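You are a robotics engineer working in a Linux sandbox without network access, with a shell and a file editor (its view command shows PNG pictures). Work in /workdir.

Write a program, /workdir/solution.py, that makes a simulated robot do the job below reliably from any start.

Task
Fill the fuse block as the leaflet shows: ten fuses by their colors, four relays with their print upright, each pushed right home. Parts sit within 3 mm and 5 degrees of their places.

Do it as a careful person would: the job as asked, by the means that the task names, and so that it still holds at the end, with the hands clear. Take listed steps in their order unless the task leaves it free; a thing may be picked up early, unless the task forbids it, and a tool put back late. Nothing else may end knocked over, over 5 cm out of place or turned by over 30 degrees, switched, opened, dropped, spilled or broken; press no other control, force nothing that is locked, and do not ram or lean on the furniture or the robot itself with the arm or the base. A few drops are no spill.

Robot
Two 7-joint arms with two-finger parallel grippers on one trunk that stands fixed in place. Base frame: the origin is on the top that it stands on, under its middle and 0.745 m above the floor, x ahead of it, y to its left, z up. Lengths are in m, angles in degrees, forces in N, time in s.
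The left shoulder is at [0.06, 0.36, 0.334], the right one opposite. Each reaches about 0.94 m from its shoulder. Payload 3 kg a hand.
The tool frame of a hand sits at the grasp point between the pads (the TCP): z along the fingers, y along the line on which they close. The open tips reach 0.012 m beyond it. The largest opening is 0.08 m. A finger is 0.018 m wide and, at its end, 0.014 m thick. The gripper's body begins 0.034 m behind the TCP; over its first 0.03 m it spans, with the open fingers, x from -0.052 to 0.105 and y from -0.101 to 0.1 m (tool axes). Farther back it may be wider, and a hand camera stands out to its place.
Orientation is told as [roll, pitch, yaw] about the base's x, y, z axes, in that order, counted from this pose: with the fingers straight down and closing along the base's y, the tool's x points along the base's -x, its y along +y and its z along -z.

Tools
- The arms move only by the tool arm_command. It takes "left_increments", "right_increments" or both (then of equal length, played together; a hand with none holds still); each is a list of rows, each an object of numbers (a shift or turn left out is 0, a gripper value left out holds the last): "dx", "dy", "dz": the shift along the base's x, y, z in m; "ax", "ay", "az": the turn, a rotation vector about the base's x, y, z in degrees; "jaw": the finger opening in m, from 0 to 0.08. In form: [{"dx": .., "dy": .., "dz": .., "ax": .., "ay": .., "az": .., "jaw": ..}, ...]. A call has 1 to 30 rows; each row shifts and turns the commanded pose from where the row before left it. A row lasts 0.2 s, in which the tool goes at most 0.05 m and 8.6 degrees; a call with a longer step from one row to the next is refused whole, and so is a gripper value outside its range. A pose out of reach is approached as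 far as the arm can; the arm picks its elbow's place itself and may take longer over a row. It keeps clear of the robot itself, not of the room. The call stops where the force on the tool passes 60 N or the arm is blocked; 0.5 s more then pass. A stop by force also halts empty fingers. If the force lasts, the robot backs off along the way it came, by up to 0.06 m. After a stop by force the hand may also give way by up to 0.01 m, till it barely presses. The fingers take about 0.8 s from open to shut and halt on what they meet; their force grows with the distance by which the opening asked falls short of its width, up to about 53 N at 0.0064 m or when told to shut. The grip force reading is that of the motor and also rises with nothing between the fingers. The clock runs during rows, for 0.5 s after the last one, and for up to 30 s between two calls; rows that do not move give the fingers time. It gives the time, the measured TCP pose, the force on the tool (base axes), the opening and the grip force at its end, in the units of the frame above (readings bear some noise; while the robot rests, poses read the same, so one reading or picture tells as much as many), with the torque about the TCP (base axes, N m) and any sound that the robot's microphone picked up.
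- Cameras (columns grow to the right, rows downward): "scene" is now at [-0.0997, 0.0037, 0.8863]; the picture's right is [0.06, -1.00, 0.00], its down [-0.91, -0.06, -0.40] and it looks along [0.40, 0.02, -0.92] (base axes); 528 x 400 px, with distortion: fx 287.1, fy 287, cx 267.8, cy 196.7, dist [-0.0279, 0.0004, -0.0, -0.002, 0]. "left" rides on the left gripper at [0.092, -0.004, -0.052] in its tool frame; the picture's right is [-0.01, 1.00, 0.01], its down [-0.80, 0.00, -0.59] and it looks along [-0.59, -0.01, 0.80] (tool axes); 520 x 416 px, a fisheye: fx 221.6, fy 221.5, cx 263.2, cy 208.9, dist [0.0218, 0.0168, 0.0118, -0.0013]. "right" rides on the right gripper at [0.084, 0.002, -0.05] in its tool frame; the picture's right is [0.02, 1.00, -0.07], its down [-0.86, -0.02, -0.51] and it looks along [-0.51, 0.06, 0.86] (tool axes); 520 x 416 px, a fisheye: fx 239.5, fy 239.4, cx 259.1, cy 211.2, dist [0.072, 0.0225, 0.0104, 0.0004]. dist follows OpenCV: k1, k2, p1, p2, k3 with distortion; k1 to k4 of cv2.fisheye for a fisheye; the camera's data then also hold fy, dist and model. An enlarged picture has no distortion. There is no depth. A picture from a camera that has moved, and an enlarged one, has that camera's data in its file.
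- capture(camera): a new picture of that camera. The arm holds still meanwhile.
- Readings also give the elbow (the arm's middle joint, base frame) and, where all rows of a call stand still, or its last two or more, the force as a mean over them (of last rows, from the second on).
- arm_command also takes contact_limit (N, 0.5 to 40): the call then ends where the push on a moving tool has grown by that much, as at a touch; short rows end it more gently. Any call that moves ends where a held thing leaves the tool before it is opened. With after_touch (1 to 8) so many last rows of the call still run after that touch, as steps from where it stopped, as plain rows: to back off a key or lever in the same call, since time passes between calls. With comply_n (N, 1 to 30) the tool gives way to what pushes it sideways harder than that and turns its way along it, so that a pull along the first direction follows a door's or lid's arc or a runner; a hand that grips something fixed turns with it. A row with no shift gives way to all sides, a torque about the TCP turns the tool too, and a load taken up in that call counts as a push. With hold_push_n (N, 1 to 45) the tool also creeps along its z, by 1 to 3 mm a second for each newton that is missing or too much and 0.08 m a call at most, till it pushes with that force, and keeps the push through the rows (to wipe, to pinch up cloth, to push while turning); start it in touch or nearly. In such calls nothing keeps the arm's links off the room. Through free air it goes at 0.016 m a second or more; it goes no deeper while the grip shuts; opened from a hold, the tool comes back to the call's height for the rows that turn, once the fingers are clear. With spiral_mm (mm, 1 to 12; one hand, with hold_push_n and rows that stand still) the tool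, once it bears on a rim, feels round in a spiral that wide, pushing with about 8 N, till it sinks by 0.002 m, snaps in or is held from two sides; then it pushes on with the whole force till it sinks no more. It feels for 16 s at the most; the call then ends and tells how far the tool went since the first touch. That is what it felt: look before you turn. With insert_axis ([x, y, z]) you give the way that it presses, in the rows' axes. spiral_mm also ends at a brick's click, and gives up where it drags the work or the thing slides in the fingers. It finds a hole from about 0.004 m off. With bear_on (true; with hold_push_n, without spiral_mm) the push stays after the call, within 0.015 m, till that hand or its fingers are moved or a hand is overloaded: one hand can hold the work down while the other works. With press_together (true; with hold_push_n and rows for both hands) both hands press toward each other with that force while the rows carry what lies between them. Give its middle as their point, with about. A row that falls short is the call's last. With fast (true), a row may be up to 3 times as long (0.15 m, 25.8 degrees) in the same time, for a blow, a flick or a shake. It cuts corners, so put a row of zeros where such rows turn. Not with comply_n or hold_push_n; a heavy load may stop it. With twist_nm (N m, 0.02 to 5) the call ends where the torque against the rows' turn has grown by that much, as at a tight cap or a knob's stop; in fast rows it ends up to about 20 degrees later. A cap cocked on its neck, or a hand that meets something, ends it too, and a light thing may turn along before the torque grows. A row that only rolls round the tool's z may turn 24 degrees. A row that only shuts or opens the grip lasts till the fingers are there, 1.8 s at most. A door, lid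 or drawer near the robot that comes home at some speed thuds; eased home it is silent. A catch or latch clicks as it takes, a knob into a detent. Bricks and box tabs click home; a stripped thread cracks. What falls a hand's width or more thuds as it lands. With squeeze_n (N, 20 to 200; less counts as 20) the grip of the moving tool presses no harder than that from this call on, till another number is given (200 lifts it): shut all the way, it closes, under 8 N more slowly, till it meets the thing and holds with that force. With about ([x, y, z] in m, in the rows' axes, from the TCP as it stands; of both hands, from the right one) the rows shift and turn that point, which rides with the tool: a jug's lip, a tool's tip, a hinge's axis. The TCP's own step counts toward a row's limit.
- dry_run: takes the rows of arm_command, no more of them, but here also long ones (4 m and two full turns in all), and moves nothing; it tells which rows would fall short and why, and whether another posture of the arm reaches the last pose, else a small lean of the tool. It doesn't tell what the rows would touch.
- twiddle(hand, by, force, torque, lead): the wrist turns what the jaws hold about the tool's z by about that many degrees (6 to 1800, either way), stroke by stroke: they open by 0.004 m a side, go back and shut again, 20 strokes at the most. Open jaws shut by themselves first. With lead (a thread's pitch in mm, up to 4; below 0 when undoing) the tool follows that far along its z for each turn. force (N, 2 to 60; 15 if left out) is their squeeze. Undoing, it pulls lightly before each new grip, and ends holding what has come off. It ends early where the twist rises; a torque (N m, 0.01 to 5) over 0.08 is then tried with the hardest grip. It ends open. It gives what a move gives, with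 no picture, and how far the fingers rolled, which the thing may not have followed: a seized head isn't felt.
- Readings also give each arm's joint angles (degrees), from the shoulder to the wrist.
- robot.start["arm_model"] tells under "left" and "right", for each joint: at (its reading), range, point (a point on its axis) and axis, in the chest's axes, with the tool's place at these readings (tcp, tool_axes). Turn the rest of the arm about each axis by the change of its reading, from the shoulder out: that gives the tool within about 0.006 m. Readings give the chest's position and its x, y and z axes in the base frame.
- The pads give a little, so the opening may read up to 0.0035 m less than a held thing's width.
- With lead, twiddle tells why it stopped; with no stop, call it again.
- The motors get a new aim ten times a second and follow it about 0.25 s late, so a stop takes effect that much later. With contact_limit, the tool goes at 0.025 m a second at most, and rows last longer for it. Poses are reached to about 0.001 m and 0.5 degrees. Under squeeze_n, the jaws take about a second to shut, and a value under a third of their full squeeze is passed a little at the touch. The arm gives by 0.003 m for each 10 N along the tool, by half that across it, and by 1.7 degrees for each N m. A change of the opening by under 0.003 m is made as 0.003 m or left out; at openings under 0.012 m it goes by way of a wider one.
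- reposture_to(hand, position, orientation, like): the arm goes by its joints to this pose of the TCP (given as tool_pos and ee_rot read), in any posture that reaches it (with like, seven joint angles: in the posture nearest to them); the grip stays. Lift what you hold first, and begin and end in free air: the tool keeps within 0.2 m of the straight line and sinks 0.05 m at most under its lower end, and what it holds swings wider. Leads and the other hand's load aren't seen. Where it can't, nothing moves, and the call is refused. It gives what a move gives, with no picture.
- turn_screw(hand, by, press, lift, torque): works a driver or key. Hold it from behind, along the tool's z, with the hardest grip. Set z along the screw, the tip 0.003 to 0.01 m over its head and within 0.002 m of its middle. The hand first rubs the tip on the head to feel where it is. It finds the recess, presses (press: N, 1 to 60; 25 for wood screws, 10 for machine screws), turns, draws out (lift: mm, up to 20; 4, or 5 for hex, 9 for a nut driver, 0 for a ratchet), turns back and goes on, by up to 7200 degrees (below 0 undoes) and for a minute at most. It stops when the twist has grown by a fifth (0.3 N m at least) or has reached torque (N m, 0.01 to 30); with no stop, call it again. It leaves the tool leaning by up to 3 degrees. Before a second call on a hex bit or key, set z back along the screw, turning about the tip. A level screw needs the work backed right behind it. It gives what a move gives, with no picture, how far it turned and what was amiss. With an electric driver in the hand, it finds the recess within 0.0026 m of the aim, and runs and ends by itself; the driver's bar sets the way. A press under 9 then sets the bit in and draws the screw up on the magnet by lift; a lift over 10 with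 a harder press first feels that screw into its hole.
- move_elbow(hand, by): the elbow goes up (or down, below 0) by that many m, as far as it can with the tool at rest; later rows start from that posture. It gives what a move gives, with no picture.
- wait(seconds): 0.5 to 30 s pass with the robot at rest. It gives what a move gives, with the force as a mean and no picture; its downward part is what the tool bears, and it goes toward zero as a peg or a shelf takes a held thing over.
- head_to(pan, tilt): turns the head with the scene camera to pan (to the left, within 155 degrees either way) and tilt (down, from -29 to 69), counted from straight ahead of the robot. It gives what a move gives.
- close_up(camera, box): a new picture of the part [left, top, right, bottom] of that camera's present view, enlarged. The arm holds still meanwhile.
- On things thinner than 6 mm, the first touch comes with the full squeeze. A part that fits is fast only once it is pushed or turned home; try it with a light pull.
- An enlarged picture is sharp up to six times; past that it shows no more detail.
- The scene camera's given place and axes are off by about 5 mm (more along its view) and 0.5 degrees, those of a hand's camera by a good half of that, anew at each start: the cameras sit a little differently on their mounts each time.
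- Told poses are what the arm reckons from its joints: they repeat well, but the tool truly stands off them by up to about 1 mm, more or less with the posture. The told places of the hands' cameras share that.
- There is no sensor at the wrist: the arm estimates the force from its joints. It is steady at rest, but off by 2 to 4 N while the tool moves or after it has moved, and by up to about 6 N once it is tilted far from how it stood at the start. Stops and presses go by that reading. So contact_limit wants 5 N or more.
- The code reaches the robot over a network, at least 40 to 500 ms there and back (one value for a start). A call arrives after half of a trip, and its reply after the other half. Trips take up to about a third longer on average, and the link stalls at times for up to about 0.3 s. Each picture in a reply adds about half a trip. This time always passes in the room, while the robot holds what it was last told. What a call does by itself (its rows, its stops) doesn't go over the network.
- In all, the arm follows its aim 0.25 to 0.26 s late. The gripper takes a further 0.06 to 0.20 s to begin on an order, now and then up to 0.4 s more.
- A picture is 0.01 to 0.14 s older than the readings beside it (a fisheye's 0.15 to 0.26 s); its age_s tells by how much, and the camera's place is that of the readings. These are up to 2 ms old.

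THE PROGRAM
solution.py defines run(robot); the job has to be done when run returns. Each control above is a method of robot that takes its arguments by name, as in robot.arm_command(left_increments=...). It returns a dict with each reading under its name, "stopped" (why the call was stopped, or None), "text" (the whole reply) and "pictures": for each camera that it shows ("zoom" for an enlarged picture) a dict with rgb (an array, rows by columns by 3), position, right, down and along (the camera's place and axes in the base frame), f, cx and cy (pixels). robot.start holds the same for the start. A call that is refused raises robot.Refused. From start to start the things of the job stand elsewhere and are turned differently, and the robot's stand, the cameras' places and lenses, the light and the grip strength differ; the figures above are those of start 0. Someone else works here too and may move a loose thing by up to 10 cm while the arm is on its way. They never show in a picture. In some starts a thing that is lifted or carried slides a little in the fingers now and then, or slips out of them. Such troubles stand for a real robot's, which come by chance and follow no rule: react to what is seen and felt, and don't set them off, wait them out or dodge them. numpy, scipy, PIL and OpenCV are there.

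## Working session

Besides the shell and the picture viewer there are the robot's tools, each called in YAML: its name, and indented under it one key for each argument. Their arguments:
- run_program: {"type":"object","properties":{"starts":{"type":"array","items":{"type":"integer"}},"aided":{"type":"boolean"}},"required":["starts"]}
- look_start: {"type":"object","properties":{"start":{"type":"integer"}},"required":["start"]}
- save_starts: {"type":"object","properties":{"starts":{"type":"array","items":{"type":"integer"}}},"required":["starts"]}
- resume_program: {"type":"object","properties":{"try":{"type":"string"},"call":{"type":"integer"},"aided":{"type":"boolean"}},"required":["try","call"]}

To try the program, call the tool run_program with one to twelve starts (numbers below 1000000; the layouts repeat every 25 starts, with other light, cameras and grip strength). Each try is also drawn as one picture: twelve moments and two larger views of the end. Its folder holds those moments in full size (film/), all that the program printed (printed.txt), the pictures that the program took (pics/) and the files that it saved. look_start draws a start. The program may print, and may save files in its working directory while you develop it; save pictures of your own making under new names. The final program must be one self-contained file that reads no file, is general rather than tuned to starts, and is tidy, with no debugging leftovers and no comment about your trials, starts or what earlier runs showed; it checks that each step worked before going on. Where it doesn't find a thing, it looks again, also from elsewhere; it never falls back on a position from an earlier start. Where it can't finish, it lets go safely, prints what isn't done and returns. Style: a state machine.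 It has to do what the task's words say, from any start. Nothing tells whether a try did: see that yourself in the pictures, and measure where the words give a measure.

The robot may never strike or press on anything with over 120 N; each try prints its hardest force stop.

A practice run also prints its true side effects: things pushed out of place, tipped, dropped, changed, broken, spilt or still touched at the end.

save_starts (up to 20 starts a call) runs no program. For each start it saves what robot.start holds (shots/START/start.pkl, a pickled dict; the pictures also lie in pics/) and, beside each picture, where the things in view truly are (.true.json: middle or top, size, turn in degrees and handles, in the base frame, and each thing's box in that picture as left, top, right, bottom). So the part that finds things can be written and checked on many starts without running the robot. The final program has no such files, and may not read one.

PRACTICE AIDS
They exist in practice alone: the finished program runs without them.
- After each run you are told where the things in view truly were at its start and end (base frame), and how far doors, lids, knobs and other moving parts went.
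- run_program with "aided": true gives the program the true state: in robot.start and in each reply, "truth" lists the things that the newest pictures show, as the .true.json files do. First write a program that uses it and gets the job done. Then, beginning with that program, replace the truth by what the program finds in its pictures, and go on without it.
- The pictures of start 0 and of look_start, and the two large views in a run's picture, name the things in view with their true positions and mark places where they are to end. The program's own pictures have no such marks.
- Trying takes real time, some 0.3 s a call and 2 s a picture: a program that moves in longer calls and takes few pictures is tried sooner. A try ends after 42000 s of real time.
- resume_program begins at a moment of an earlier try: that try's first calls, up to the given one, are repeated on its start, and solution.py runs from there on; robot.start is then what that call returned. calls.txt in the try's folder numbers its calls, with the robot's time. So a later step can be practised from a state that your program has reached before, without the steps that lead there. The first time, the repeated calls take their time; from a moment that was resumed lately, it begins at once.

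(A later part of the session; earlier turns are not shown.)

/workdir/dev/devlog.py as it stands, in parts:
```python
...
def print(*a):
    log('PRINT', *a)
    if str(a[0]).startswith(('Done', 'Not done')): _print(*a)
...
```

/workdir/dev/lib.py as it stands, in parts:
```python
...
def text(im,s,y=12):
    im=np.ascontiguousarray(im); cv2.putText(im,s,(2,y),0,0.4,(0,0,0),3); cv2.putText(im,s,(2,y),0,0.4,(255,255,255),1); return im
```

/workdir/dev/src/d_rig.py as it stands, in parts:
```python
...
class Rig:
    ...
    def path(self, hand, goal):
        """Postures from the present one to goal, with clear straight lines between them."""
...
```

View /workdir/runs/036_start1005/film.png

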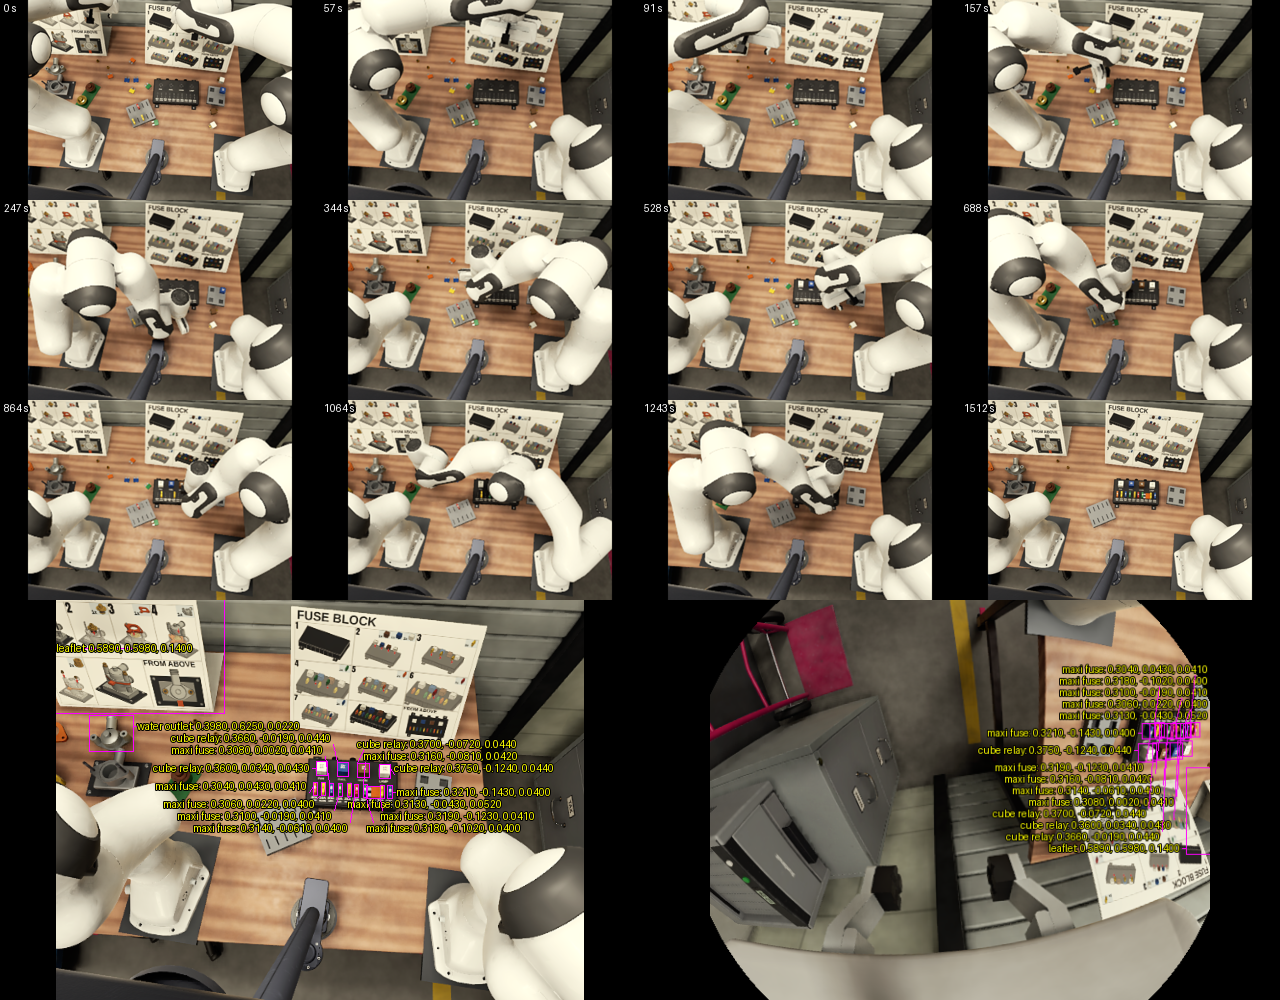

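```bash
cd /workdir; cat > dev/pp.py <<'E'
import sys
from PIL import Image, ImageDraw
import glob
run=sys.argv[1]; ns=sys.argv[2:]
ims=[]
for n in ns:
    f=glob.glob(f'/workdir/runs/{run}/pics/{int(n):03d}_*.png')[0]
    im=Image.open(f).convert('RGB'); ImageDraw.Draw(im).text((4,4),n,fill=(255,0,255)); ims.append(im)
c=min(3,len(ims)); r=(len(ims)+c-1)//c
W=max(i.width for i in ims);H=max(i.height for i in ims)
t=Image.new('RGB',(W*c,H*r))
for k,i in enumerate(ims): t.paste(i,(W*(k%c),H*(k//c)))
t.save('/workdir/dev/t.png')
E
python dev/pp.py 036_start1005 1013 1015 1017 1022 1024 1026
```

```text
Traceback (most recent call last):
  File "/workdir/dev/pp.py", line 7, in <module>
    f=glob.glob(f'/workdir/runs/{run}/pics/{int(n):03d}_*.png')[0]
      ~~~~~~~~~~~~~~~~~~~~~~~~~~~~~~~~~~~~~~~~~~~~~~~~~~~~~~~~~^^^
IndexError: list index out of range
```

View /workdir/dev/t.png

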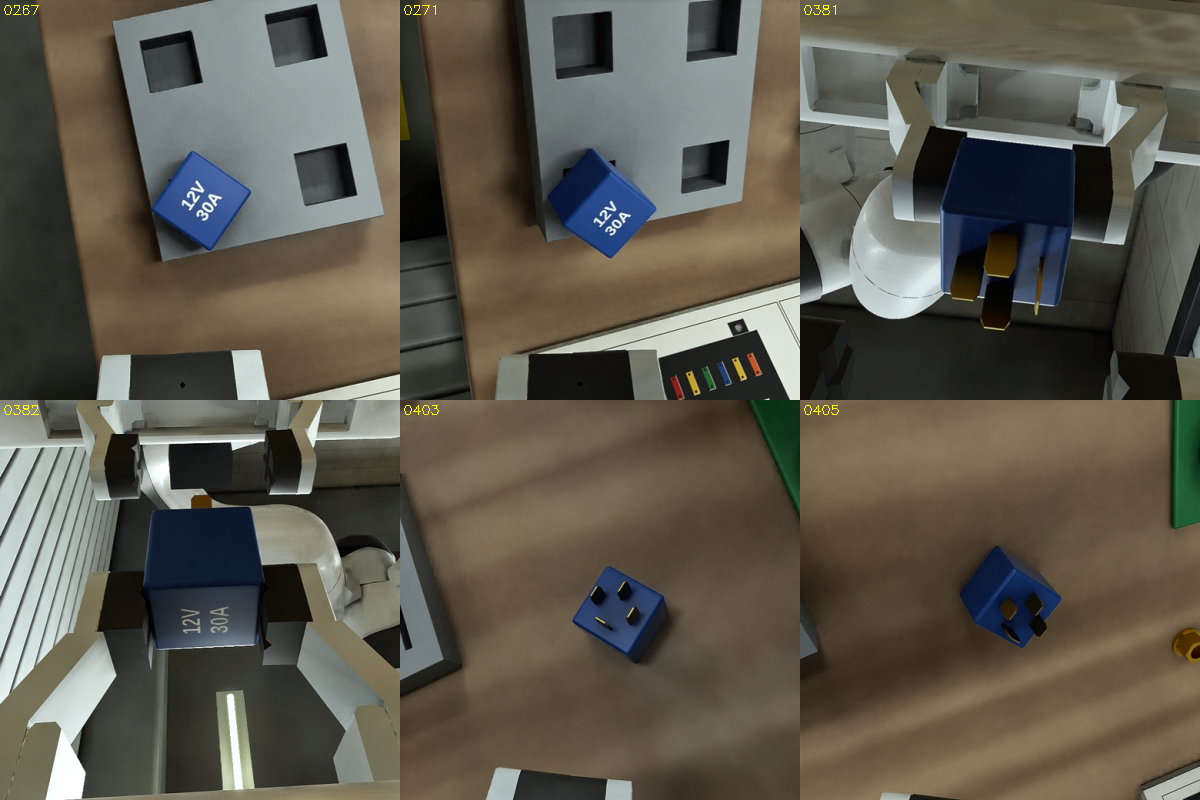

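```bash
cd /workdir; ls runs/036_start1005/pics | grep png | sort -n | tr '\n' ' '; echo; grep -c "close_up\|capture" runs/036_start1005/calls.txt
```

```text
000_left.png 000_right.png 000_scene.png 008_left.png 012_right.png 015_right.png 016_zoom.png 018_zoom.png 021_zoom.png 023_zoom.png 026_zoom.png 028_zoom.png 035_zoom.png 037_zoom.png 040_zoom.png 042_zoom.png 046_zoom.png 052_zoom.png 053_zoom.png 055_zoom.png 056_zoom.png 058_zoom.png 059_zoom.png 062_zoom.png 063_zoom.png 068_zoom.png 069_zoom.png 071_zoom.png 072_zoom.png 075_zoom.png 076_zoom.png 078_zoom.png 079_zoom.png 081_zoom.png 082_zoom.png 085_zoom.png 086_zoom.png 089_zoom.png 091_zoom.png 093_zoom.png 096_zoom.png 098_zoom.png 100_zoom.png 103_zoom.png 105_zoom.png 108_zoom.png 111_zoom.png 113_zoom.png 115_zoom.png 118_zoom.png 120_zoom.png 122_zoom.png 125_zoom.png 127_zoom.png 129_zoom.png 131_zoom.png 134_zoom.png 136_zoom.png 138_zoom.png 140_zoom.png 143_zoom.png 145_zoom.png 147_zoom.png 149_zoom.png 152_zoom.png 154_zoom.png 156_zoom.png 161_zoom.png 163_zoom.png 165_zoom.png 168_zoom.png 171_zoom.png 173_zoom.png 175_zoom.png 177_zoom.png 180_zoom.png 182_zoom.png 184_zoom.png 186_zoom.png 193_zoom.png 199_zoom.png 215_zoom.png 217_zoom.png 219_zoom.png 227_zoom.png 232_zoom.png 238_zoom.png 239_zoom.png 252_zoom.png 291_zoom.png 296_zoom.png 301_zoom.png 342_zoom.png 348_zoom.png 354_zoom.png 355_zoom.png 370_zoom.png 408_zoom.png 414_zoom.png 427_zoom.png 429_zoom.png 431_zoom.png 438_zoom.png 443_zoom.png 449_zoom.png 450_zoom.png 462_zoom.png 496_zoom.png 502_zoom.png 507_zoom.png 508_zoom.png 521_zoom.png 543_zoom.png 550_zoom.png 556_zoom.png 557_zoom.png 570_zoom.png 612_zoom.png 614_zoom.png 616_zoom.png 621_zoom.png 623_zoom.png 625_zoom.png 629_zoom.png 634_zoom.png 639_zoom.png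 660_zoom.png 665_zoom.png 670_zoom.png 671_zoom.png 683_zoom.png 702_zoom.png 708_zoom.png 723_zoom.png 725_zoom.png 727_zoom.png 734_zoom.png 739_zoom.png 746_zoom.png 747_zoom.png 758_zoom.png 773_zoom.png 779_zoom.png 792_zoom.png 794_zoom.png 796_zoom.png 800_zoom.png 805_zoom.png 811_zoom.png 812_zoom.png 824_zoom.png 841_zoom.png 846_zoom.png 851_zoom.png 852_zoom.png 866_zoom.png 904_zoom.png 906_zoom.png 908_zoom.png 913_zoom.png 915_zoom.png 917_zoom.png 921_zoom.png 926_zoom.png 931_zoom.png 948_zoom.png 953_zoom.png 958_zoom.png 959_zoom.png 972_zoom.png 992_zoom.png 998_zoom.png 1003_zoom.png 1004_zoom.png 1017_zoom.png 1033_zoom.png 1035_zoom.png 1037_zoom.png 1042_zoom.png 1044_zoom.png 1047_zoom.png 1076_zoom.png 1078_zoom.png 1080_zoom.png 1085_zoom.png 1087_zoom.png 1089_zoom.png 
184
```

```bash
cd /workdir; python dev/pp.py 036_start1005 1076 1078 1080 1085 1087 1089 && echo ok
```

```text
ok
```

View /workdir/dev/t.png

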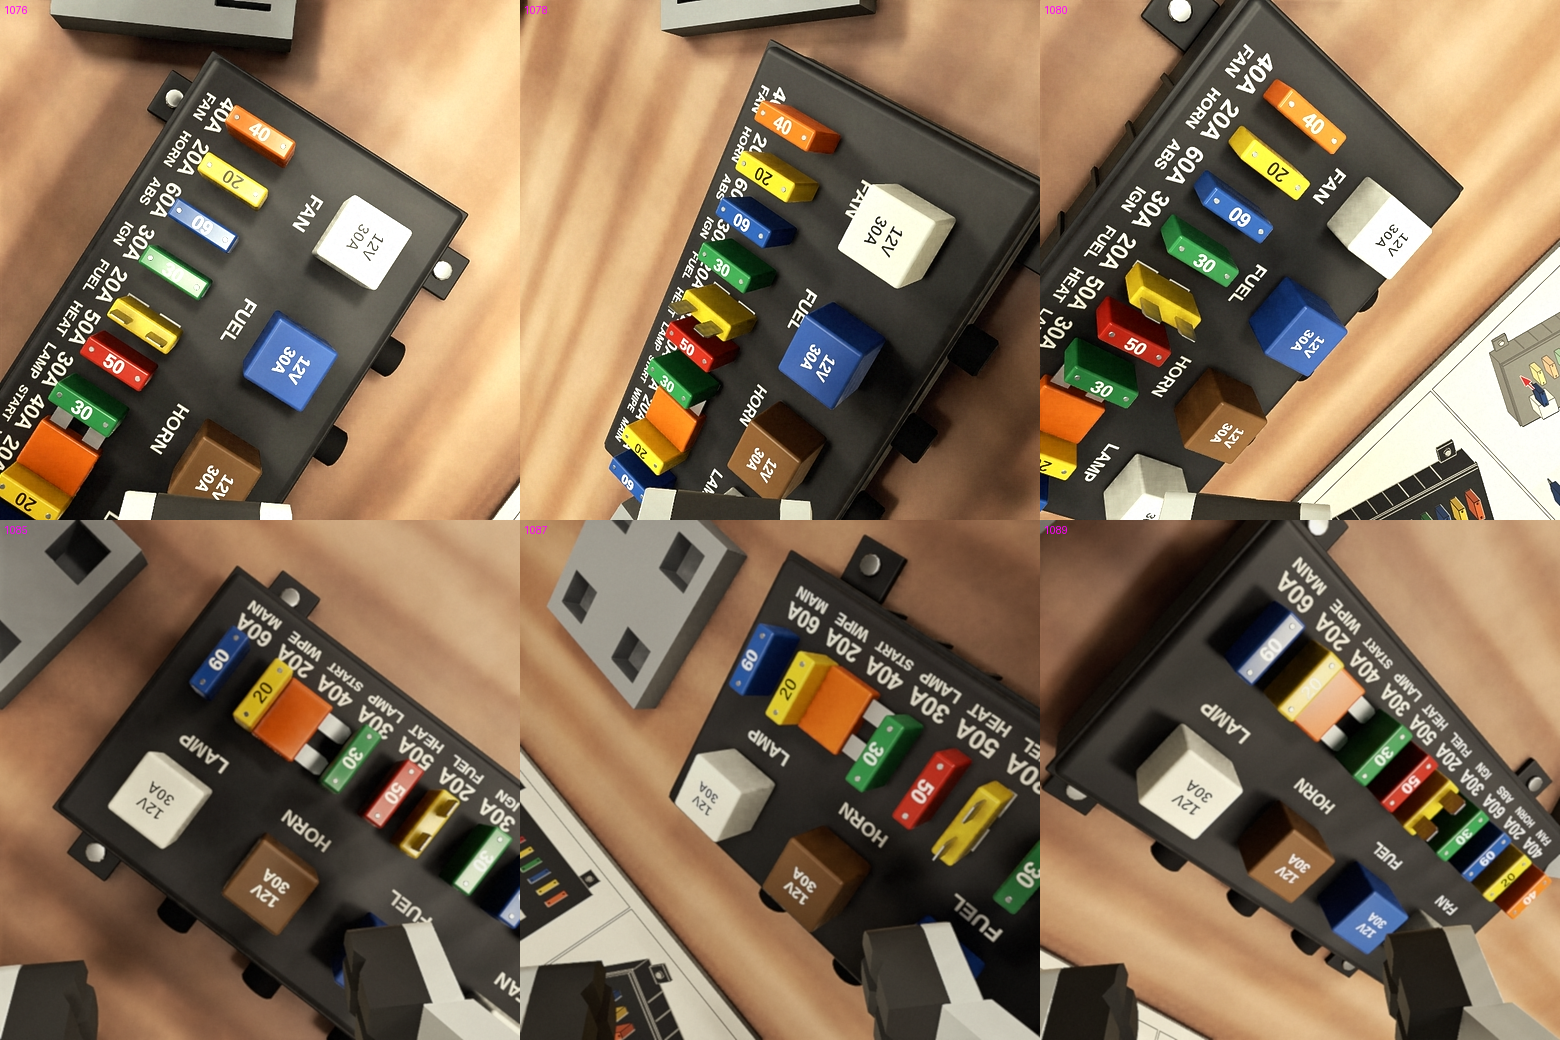

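```bash
cd /workdir
cat > dev/ends.py <<'E'
"""tile the two top views of the last inspection of each run"""
import sys, glob, os
from PIL import Image, ImageDraw
runs=[os.path.basename(d) for p in sys.argv[1:] for d in sorted(glob.glob('/workdir/runs/'+p+'*'))]
ims=[]
for run in runs:
    fs=sorted(glob.glob(f'/workdir/runs/{run}/pics/*_zoom.png'),key=lambda f:int(os.path.basename(f).split('_')[0]))
    for f in (fs[-6],fs[-3]):
        im=Image.open(f).convert('RGB').resize((390,390),Image.LANCZOS); ImageDraw.Draw(im).text((4,4),run+' '+os.path.basename(f)[:-9],fill=(255,0,255)); ims.append(im)
c=4; r=(len(ims)+c-1)//c
t=Image.new('RGB',(390*c,390*r))
for k,i in enumerate(ims): t.paste(i,(390*(k%c),390*(k//c)))
t.save('/workdir/dev/t.png')
E
python dev/ends.py 036_start1003 036_start1004 036_start1010 036_start1014 036_start1015 036_start1016
```

```text
(no output)
```

View /workdir/dev/t.png

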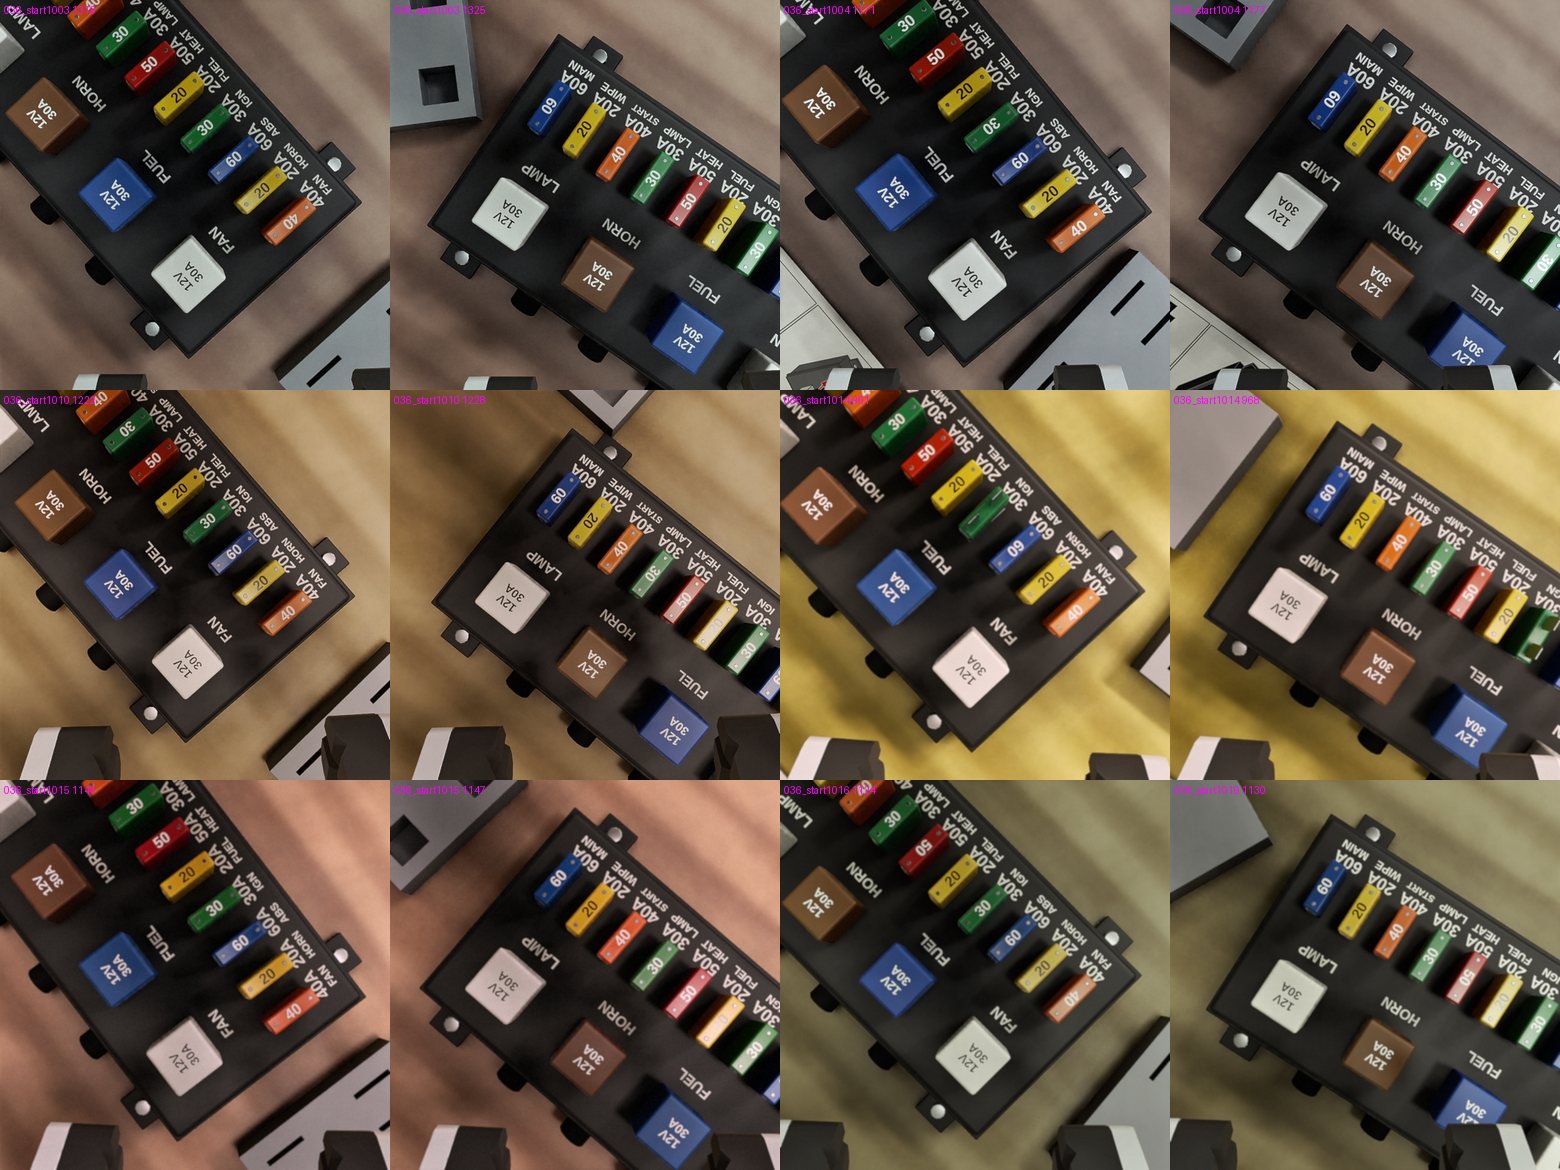

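```bash
cd /workdir; python dev/ends.py 036_start1018 036_start1019 036_start1020 036_start1023 036_start1024
```

```text
(no output)
```

View /workdir/dev/t.png

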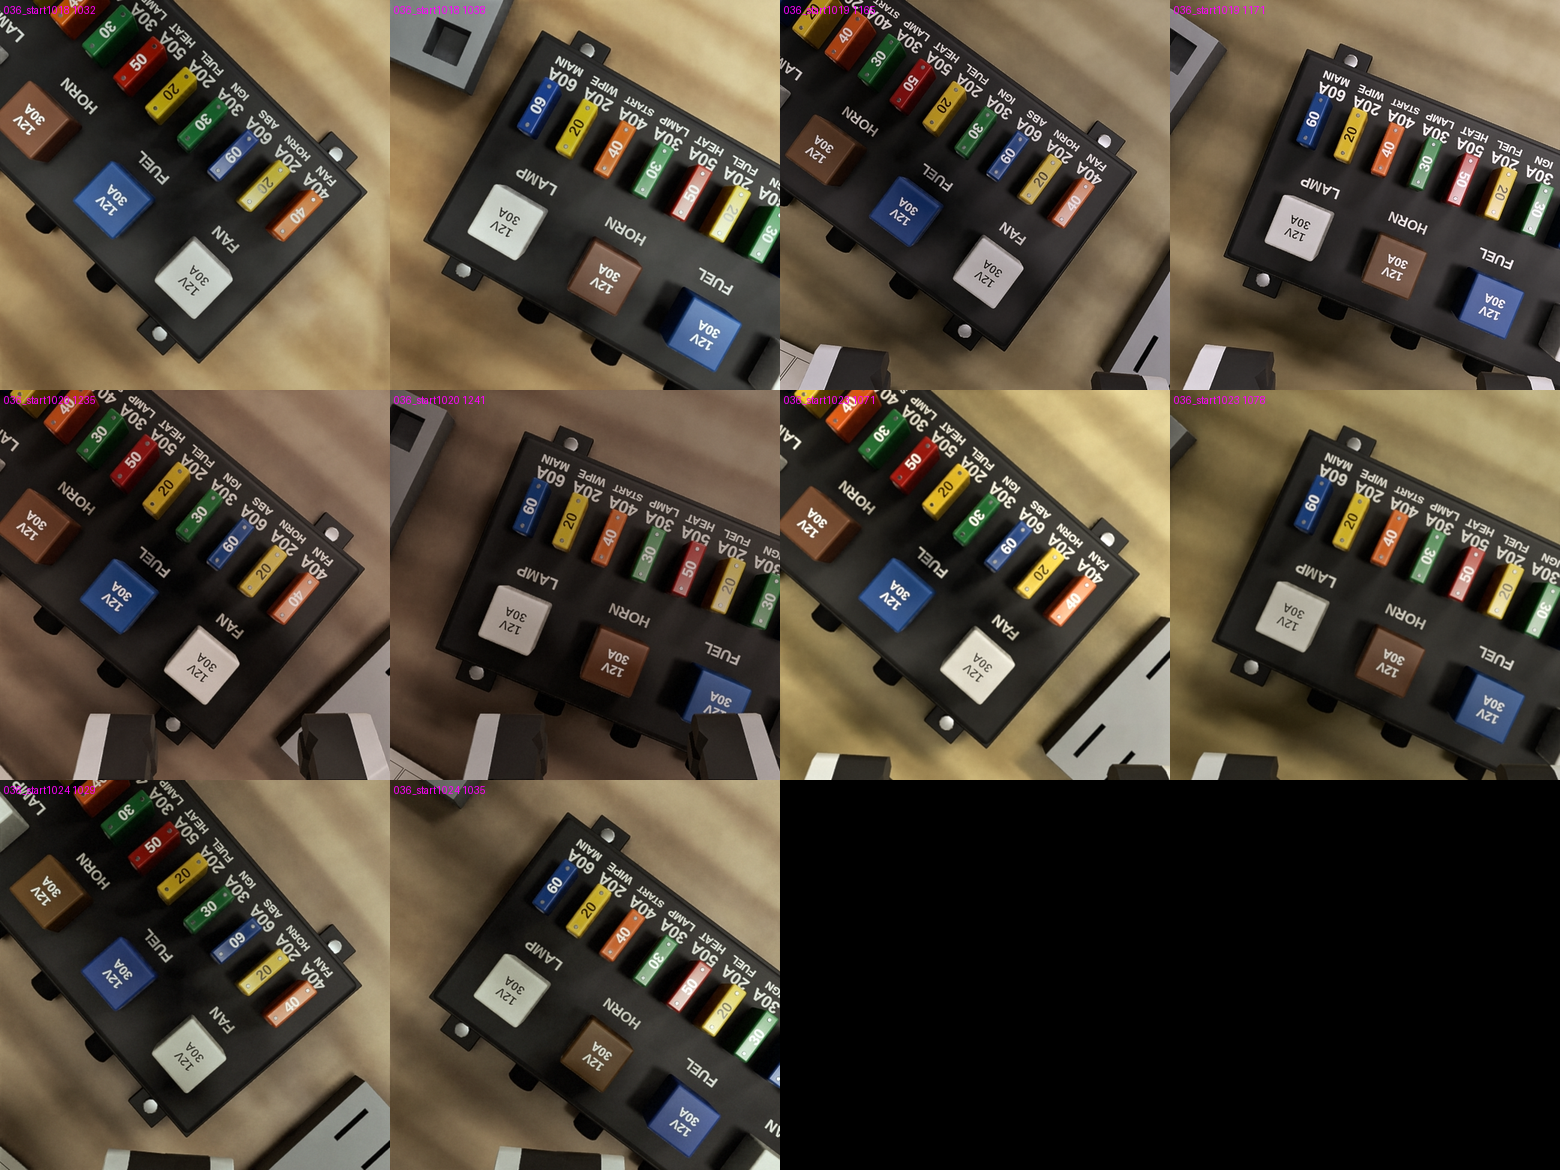

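```bash
cd /workdir; cat dev/src/f_parts.py; grep -h "INSERTED" runs/034*/log.txt runs/035*/log.txt | awk '{print $2}' | sort | uniq -c
```

```text
# ---------------------------------------------------------------- the parts

def levelled(pose):
    """The pose with its most upright axis set plumb."""
    axis = pose.R[:, abs(pose.R[2]).argmax()]
    return Pose(pose.p, Rotation.align_vectors(UP, axis * np.sign(axis[2]))[0].as_matrix() @ pose.R)


class Shape:
    """A kind of part. Its frame: origin amid the body, z away from the pins, axes as the block's when seated."""

    def __init__(self, name, half, bevel, pins, pin_length, scale):
        self.name, self.bevel = name, bevel * MM
        self.half = np.array(half) * MM * scale
        self.pin_length = pin_length * MM * scale
        self.pin_half = abs(np.array(pins)).max((0, 1)) * MM * scale + 0.4 * MM
        lines = []
        for axis, signs in itertools.product(range(3), grid((-1, 1), (-1, 1))):
            lines.append([np.insert(signs, axis, end) * (self.half - self.bevel) for end in (-1, 1)])
        root, tip = -self.half[2], -self.half[2] - self.pin_length
        for a, b in np.array(pins) * MM * scale:
            lines += [[[*end, root], [*end, tip + 1.5 * MM]] for end in (a, b)]
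            lines.append([[*(a + share * (b - a)), tip + self.bevel] for share in (0.2, 0.8)])
        marks = []
        for index, (a, b) in enumerate(np.array(lines)):
            count = max(2, round(np.linalg.norm(b - a) / (3.5 * MM)))
            marks += [(a + (b - a) * (i + 0.7) / (count + 0.4), unit(b - a), index) for i in range(count)]
        self.points, self.along, self.line = (np.array(column) for column in zip(*marks))
        self.on_body = self.line < 12
        # The turns that leave the body looking about the same, grouped by the side on which they leave the pins.
        turns = [R for R in Rotation.create_group("O").as_matrix().round() + 0.0 if abs(abs(R) @ self.half - self.half).max() < 2 * MM]
        self.lookalikes = [[R for R in turns if (R[:, 2] == side).all()] for side in np.unique([R[:, 2] for R in turns], axis=0)]

    def boxes(self, pose):
        """The room that the body and the pins take up."""
        pins = Box(pose.backed(self.half[2] + self.pin_length / 2), np.r_[self.pin_half, self.pin_length / 2])
        return [Box(pose, self.half), pins]

    def lowest(self, pose):
        return min(box.corners()[:, 2].min() for box in self.boxes(pose))

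    def weights(self, pose, eye, screens):
        """How much each point of the edges counts from eye: nothing if hidden, less inside the silhouette."""
        seen = ~Box(pose, self.half - 1.2 * self.bevel).hides(pose(self.points), eye)
        for box in screens:
            seen &= ~box.hides(pose(self.points), eye)
        facing = (abs(self.points) > self.half - 1.1 * self.bevel) & ((pose.inverse()(eye) - self.points) * self.points > 0)
        return seen * np.where(self.on_body, np.array([0, 1, 0.4, 0.4])[facing.sum(1)], 0.6)


def fuse_shape(scale):
    return Shape("fuse", (4.45, 14.6, 10.8), 0.4, [[(0, y - 4), (0, y + 4)] for y in (-8.2, 8.2)], 12.7, scale)


def relay_shape(scale):
    pins = [[(x, y - 3.15), (x, y + 3.15)] for x, y in ((-8.4, 0), (8.4, 0), (0, -6.4))] + [[(-3.15, 8.6), (3.15, 8.6)]]
    return Shape("relay", (14, 14, 12.75), 0.2, pins, 11.5, scale)


def edge_field(image):
    """Edges as vectors of twice their normal's angle, of length about 1 on any clear edge."""
    logs = np.log(blur(image, 0.8) + 12)
    light = logs.mean(-1, keepdims=True)
    logs = light + 2 * blur(logs - light, 0.7)
    gx, gy = (cv2.Sobel(logs, cv2.CV_32F, dx, 1 - dx, scale=1 / 8) for dx in (1, 0))
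    xx, yy, xy = (np.einsum("ijc,ijc->ij", a, b) for a, b in ((gx, gx), (gy, gy), (gx, gy)))
    power = xx + yy
    floor = 6 * np.percentile(power[::3, ::3], 40) + 0.012 ** 2
    return np.dstack([xx - yy, 2 * xy]) / (cv2.dilate(power, np.ones((3, 3))) + floor)[..., None]


class Fitter:
    """Fits a part's edges to those in pictures of a place."""
    BLURS = (1.6 * MM, 0.8 * MM, 0.35 * MM)

    def __init__(self, pictures, centre, reach=0.045, screens=()):
        self.screens, self.views = screens, []
        self.random = np.random.default_rng(0)
        for picture in pictures:
            if not picture.shows(centre, 12):
                continue
            pose = picture.pose
            uv = picture.pixels(centre + reach * np.vstack([pose.R.T, -pose.R.T]))
            low = np.maximum(uv.min(0), 0).astype(int)
            high = uv.max(0).astype(int)
            edges = edge_field(picture.rgb[low[1]:high[1], low[0]:high[0]])
            sigmas = np.array(self.BLURS) * np.ptp(uv, axis=0).mean() / (2 * reach)
            self.views.append((picture, pose, low, [blur(edges, s) * np.hypot(1, s / 1.4) for s in sigmas]))

    def support(self, shape, p, R, level):
        """For poses (p, R): how well each point of the edges lies on an edge, by view, pose and point."""
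        points = shape.points @ R.transpose(0, 2, 1) + p[:, None]
        ahead = points + MM * shape.along @ R.transpose(0, 2, 1)
        out = []
        for picture, pose, low, fields in self.views:
            uv = picture.pixels(points, pose)
            dx, dy = np.moveaxis(picture.pixels(ahead, pose) - uv, -1, 0)
            edge = sample(fields[level], uv - low)
            out.append((edge[..., 0] * (dy * dy - dx * dx) - edge[..., 1] * 2 * dx * dy) / (dx * dx + dy * dy + 1e-9))
        return np.clip(out, -0.2, 1.2)

    def weights(self, shape, pose):
        points, out = pose(shape.points), []
        for picture, eye, _, _ in self.views:
            length = np.linalg.norm(np.cross(unit(points - eye.p), shape.along @ pose.R.T), axis=1)
            out.append(shape.weights(pose, eye.p, self.screens) * length * picture.shows(points))
        return np.array(out)

    def score(self, shape, pose, level=2, which=1):
        weights = self.weights(shape, pose) * which
        return (self.support(shape, pose.p[None], pose.R[None], level)[:, 0] * weights).sum() / (weights.sum() + 1)

    def fit(self, shape, pose, spread, axes=np.eye(3), levels=(0, 0, 0, 1, 1, 2, 2), count=120, which=1):
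        """Search round pose by spread (three shifts in mm, three turns in degrees, along axes) for the best fit."""
        mean, scatter = np.zeros(6), np.diag(np.array(spread, float))
        best = pose
        for level in levels:
            tries = mean + self.random.normal(size=(count, len(scatter))) @ scatter
            tries[0] = mean
            p, R = pose.p + tries[:, :3] * MM @ axes.T, turn(tries[:, 3:] @ axes.T, 1) @ pose.R
            scores = np.einsum("vnk,vk->n", self.support(shape, p, R, level), self.weights(shape, best) * which)
            elite = tries[np.argsort(-scores)[:count // 8]]
            scatter = (elite - (mean + elite.mean(0)) / 2) * 1.1 / np.sqrt(len(elite))
            mean = np.average(elite, 0, np.arange(len(elite), 0, -1))
            best = Pose(pose.p + axes @ mean[:3] * MM, turn(axes @ mean[3:], 1) @ pose.R)
        return best

    def settle(self, shape, pose, table):
        """Fit a part that rests about at pose: level unless it clearly leans, its pins on the side where they show."""
        def merit(fit):
            sunk = table - fit(shape.points)[:, 2].min()
            return (self.score(shape, fit) - 0.2) * self.weights(shape, fit).sum() * (1 if sunk < 5 * MM else 0.5)

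        def best_way(body, spread):
            ways = [max((body @ Pose(R=R) for R in turns), key=merit) for turns in shape.lookalikes]
            return max((self.fit(shape, way, spread, levels=(1, 1, 2, 2), count=64) for way in ways), key=merit)

        level = self.fit(shape, levelled(pose), (1.2, 1.2, 1.5, 0, 0, 4), count=80, which=shape.on_body)
        level = best_way(level, (0.7, 0.7, 0.7, 0, 0, 1))
        afloat = level(shape.points)[:, 2].min() - table
        if abs(afloat) < 12 * MM:
            lying = self.fit(shape, level.shifted(-afloat * UP), (1.5, 1.5, 0.3, 0, 0, 2), count=80, which=shape.on_body)
            level = max(level, best_way(lying, (0.7, 0.7, 0.7, 0, 0, 1)), key=merit)
        tips = [pose] + [Pose(level.p + 2 * MM * UP, turn(axis, 14) @ level.R) for axis in np.vstack([level.R.T, -level.R.T])
                         if abs(axis[2]) < 0.5]
        leaning = max((self.fit(shape, tip, (1.2, 1.2, 1.5, 7, 7, 3), which=shape.on_body) for tip in tips),
                      key=lambda fit: self.score(shape, fit, which=shape.on_body))
        if leaning.gap(levelled(leaning))[1] > 4:
            leaning = self.fit(shape, best_way(leaning, (0.7, 0.7, 0.7, 2, 2, 1)), (0.4, 0.4, 0.5, 2, 2, 1), levels=(1, 2, 2, 2))
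            if leaning.gap(levelled(leaning))[1] > 4 and merit(leaning) > 1.15 * merit(level):
                return leaning
        return level

    def colour(self, shape, pose):
        """The colour of the part's upper face, mainly from the views without glare."""
        axis = abs(pose.R[2]).argmax()
        face = np.insert(grid(*[np.linspace(-0.8, 0.8, 7)] * 2), axis, np.sign(pose.R[2, axis]), 1) * shape.half
        colours, weights = [], []
        for picture, *_ in self.views:
            rgb = np.median(picture.sample(pose(face)[None])[0], 0)
            colours.append(chroma(rgb / picture.mount.white))
            weights.append(0.05 if rgb.max() > 252 else 1.0)
        return np.average(colours, 0, weights)


def find_tops(pictures, low, high, height, halves):
    """Level rectangles at a height, between the corners low and high: (score, x, y, yaw) for each likely one."""
    step = 1.25 * MM
    rim = int(np.hypot(*halves) / step) + 2
    xs, ys = np.arange(low[0] - rim * step, high[0] + rim * step, step), np.arange(low[1] - rim * step, high[1] + rim * step, step)
    total, views = np.zeros((len(ys), len(xs), 2), np.float32), np.zeros((len(ys), len(xs), 1), np.float32)
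    points = plane(Pose([0, 0, height]), xs, ys)
    for picture in pictures:
        rows, cols = np.nonzero(picture.shows(points[::8, ::8]))
        if len(rows) > 9:
            part = np.s_[max(8 * rows.min() - 8, 0):8 * rows.max() + 8, max(8 * cols.min() - 8, 0):8 * cols.max() + 8]
            seen = picture.shows(points[part], 4)[..., None]
            total[part] += edge_field(sample(blur(picture.rgb, 0.6), picture.pixels(points[part]))) * seen
            views[part] += seen
    edges = total / (views + 0.3)
    size = np.array(views.shape[:2]) - 2 * rim
    yaws = np.linspace(0, 180, int(2 * max(halves) / step) + 2, endpoint=False)
    scores = np.empty((len(yaws), *size), np.float32)
    for index, yaw in enumerate(yaws):
        across = edges @ turn(UP, 2 * yaw)[:2, 0].astype(np.float32)
        sides = np.zeros((4, *size), np.float32)
        for side, (axis, sign) in zip(sides, itertools.product((0, 1), (-1, 1))):
            for share in np.linspace(-0.75, 0.75, 6):
                col, row = np.rint(turn(UP, yaw)[:2, :2] @ (np.roll([sign, share], axis) * halves) / step).astype(int) + rim
                side += across[row:row + size[0], col:col + size[1]]
            side *= (1 - 2 * axis) / 6
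        scores[index] = (sides.mean(0) + sides.min(0)) / 2
    best = scores.max(0)
    rows, cols = np.nonzero((best >= cv2.dilate(best, np.ones((9, 9)))) & (best > 0.25))
    return [(best[r, c], xs[c + rim], ys[r + rim], yaws[scores[:, r, c].argmax()]) for r, c in zip(rows, cols)]


def upright_print(pictures, shape, pose):
    """The relay's pose turned so that its print stands upright along y, or None if the print can't be read."""
    lines = []
    for words in ("12V", "30A"):
        ink = cv2.putText(np.zeros((160, 320), np.uint8), words, (20, 130), cv2.FONT_HERSHEY_SIMPLEX, 4, 255, 12)
        x, y, w, h = cv2.boundingRect(ink)
        lines.append(np.pad(cv2.resize(ink[y:y + h, x:x + w], (33, 14), interpolation=cv2.INTER_AREA), 3))
    template, across = blur(np.vstack(lines), 0.8), span(0.8, 0.025) * shape.half[0]
    turns = [pose @ Pose(R=turn(UP, 90 * quarter)) for quarter in range(4)]
    scores = np.zeros(4)
    for picture, (index, guess), sign in itertools.product(pictures, enumerate(turns), (1, -1)):
        if unit(picture.pose.p - guess([0, 0, shape.half[2]])) @ guess.R[:, 2] > 0.25:
            face = picture.sample(plane(guess.backed(-shape.half[2]), across, -across)).mean(-1)
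            scores[index] = max(scores[index], best_match(sign * blur(face, 0.6), template)[0])
    second, best = np.sort(scores)[-2:]
    return turns[scores.argmax()] if best > 0.52 and best > second + 0.15 else None
      6 False
    192 True
```

```bash
cd /workdir; sed -i 's/^c=min(3,len(ims))/c=min(3 if len(ims)<7 else 4 if len(ims)<13 else 6,len(ims)); ims=[i.resize((1560\/\/max(c,3),)*2,Image.LANCZOS) for i in ims]; c=c/' dev/pp.py; python dev/pp.py 036_start1005 496 502 507 508 521 543 550 556 557 570 612 614 841 846 851 852 866 904 && echo ok; grep -B12 -A3 "INSERTED False" runs/034*/log.txt runs/035*/log.txt | grep "INSERTED\|ENTERED\|TROUBLE"
```

```text
ok
runs/034_start209/log.txt:INSERTED False [ 1.8  1.6 -2.2]
runs/035_start207/log.txt:INSERTED False [ 1.5  0.9 -1.9]
runs/035_start207/log.txt:INSERTED False [ 1.  -1.9 -1.5]
runs/035_start222/log.txt:INSERTED False [3.7 1.6 6.4]
runs/035_start231/log.txt-ENTERED 1.9
runs/035_start231/log.txt:INSERTED False [ 0.3 -0.8 -9.3]
runs/035_start231/log.txt-ENTERED 4.3
runs/035_start231/log.txt:INSERTED False [-5.   0.5 -7. ]
```

View /workdir/dev/t.png

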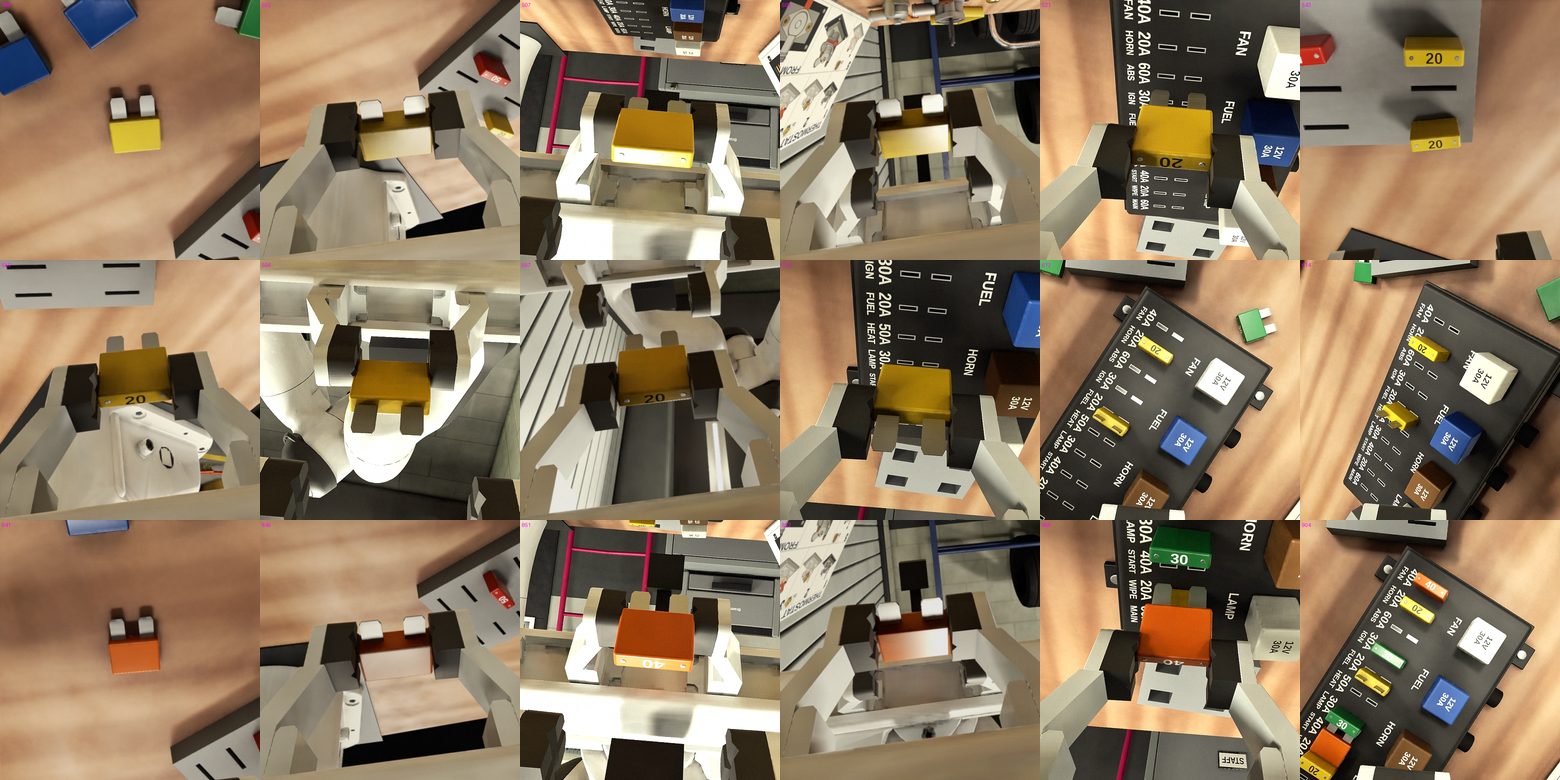

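```bash
cd /workdir; cat > dev/calls.py <<'E'
import sys
run=sys.argv[1]; a=int(sys.argv[2]) if len(sys.argv)>2 else 0; b=int(sys.argv[3]) if len(sys.argv)>3 else 99999
t0=0; out=[]; prev=''
for l in open(f'/workdir/runs/{run}/calls.txt'):
    n,t,_,name=l.split()[:4]; n=int(n); t=float(t)
    if a<=n<=b:
        if name=='arm_command': out.append('%.1f'%(t-t0))
        elif name=='close_up': out.append(f'\n[{n}]C')
        else: out.append(name[0].upper())
    t0=t
print(' '.join(out))
E
python dev/calls.py 036_start1024 | awk 'NF>13'; ls runs/036_start1014/pics | grep png | sort -n | tr '\n' ' ' | sed 's/_zoom.png//g'
```

```text
[186]C 2.1 1.2 8.0 1.2 1.1 1.2 1.2 1.1 1.2 1.2 1.1 1.2 1.2 1.0 0.8 1.2 1.5 R D 1.2 0.7 3.3 1.2 1.1 1.2 1.2 1.1 1.2 1.2 1.1 1.2 1.2 1.1 1.2 1.6 1.4 R R R R D 1.7 
[252]C 2.1 1.4 9.0 1.2 1.2 1.2 1.1 1.2 1.2 1.1 1.0 0.8 1.2 1.5 R D 1.1 0.8 3.3 1.1 1.2 1.2 1.2 1.1 1.2 1.2 1.1 1.2 1.2 1.5 1.4 R R R R D 1.8 
[296]C R D 0.7 1.2 2.4 1.7 1.4 2.0 1.2 R R R R 
[331]C 2.3 1.3 6.6 1.1 1.2 1.2 1.1 1.2 1.2 1.1 1.2 1.2 1.2 1.1 1.2 1.2 1.1 1.2 1.2 1.1 1.2 1.2 1.8 1.1 1.8 R D 1.1 0.8 3.0 1.2 1.1 1.2 1.2 1.2 1.1 1.2 1.2 1.2 1.1 1.4 1.3 R R D 1.5 
[378]C 1.0 3.0 2.0 1.9 1.2 1.4 2.3 1.2 2.1 R R R R 
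[414]C 2.3 1.7 6.4 1.1 1.2 1.2 1.1 1.2 1.2 1.1 1.2 1.2 1.1 1.2 1.2 1.1 1.2 1.6 1.2 1.6 R R D 1.2 0.8 3.0 1.1 1.2 1.2 1.1 1.2 1.2 1.1 1.2 1.2 1.1 1.2 1.2 1.3 1.8 1.3 R R R R D 1.9 
[472]C 2.5 1.3 2.7 1.2 1.2 1.1 1.2 1.2 0.9 1.2 1.6 R D 0.9 
[511]C 2.0 1.7 7.5 1.2 1.1 1.2 1.2 1.2 0.9 1.6 1.7 R R R R D 1.6 
[535]C R D 0.8 1.4 2.3 1.2 1.4 2.1 1.6 0.8 R R R R 
[585]C 1.9 1.8 9.9 1.2 1.2 1.1 1.2 1.2 1.1 1.0 1.2 1.5 R D 1.0 
[611]C 2.2 1.4 5.5 1.1 1.2 1.2 1.1 1.2 1.2 1.7 1.2 1.6 R D 1.2 
[650]C 2.1 1.5 2.8 1.1 1.2 1.2 1.1 0.8 1.2 1.6 R D 1.0 
[674]C 2.3 1.5 2.6 1.1 1.2 1.2 1.2 1.1 1.1 1.1 1.6 R D 1.0 
[718]C R D 1.0 2.1 2.5 1.2 1.5 2.2 1.5 1.2 R R R 
[769]C 2.1 1.3 4.2 1.1 1.2 1.2 1.1 1.2 1.2 0.9 1.2 1.6 R D 1.0 
[795]C 2.1 1.6 8.4 1.1 1.2 1.2 1.1 1.2 1.0 1.1 1.6 R D 1.0 
[820]C 2.3 1.2 5.4 1.2 1.2 1.1 1.2 1.2 0.9 1.2 1.6 R D 1.0 
[886]C 2.1 1.7 8.7 1.2 1.2 1.1 1.2 1.2 1.1 1.0 1.2 1.5 R R R R 
[913]C R D 1.4 0.8 3.2 1.2 1.1 1.2 1.2 1.1 1.2 1.2 1.1 1.2 1.2 1.2 1.5 1.4 R 
[943]C R R R D 1.2 0.7 3.0 1.1 1.2 1.2 1.1 1.2 1.2 1.1 1.2 1.2 1.2 1.1 1.6 2.1 R R R R 
000_left.png 000_right.png 000_scene.png 008_left.png 012_right.png 015_right.png 016 018 021 023 026 028 035 037 040 042 046 049 050 055 056 058 059 061 062 065 066 071 072 074 075 078 079 082 083 085 086 089 091 094 097 099 102 104 106 109 111 113 116 118 120 123 125 127 129 132 134 136 138 141 143 145 147 150 155 158 160 162 165 167 169 171 174 176 178 180 183 185 187 197 204 210 211 224 257 263 268 269 284 315 322 327 328 341 374 380 385 386 401 435 441 447 465 474 476 479 487 493 507 510 512 517 522 527 542 548 552 553 565 581 587 594 595 607 643 645 647 649 651 654 660 665 681 685 687 694 700 708 709 721 737 743 747 748 762 780 785 790 791 805 823 828 834 835 848 866 871 877 895 900 911 913 915 922 928 932 933 945 961 963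 965 968 970 972 
```

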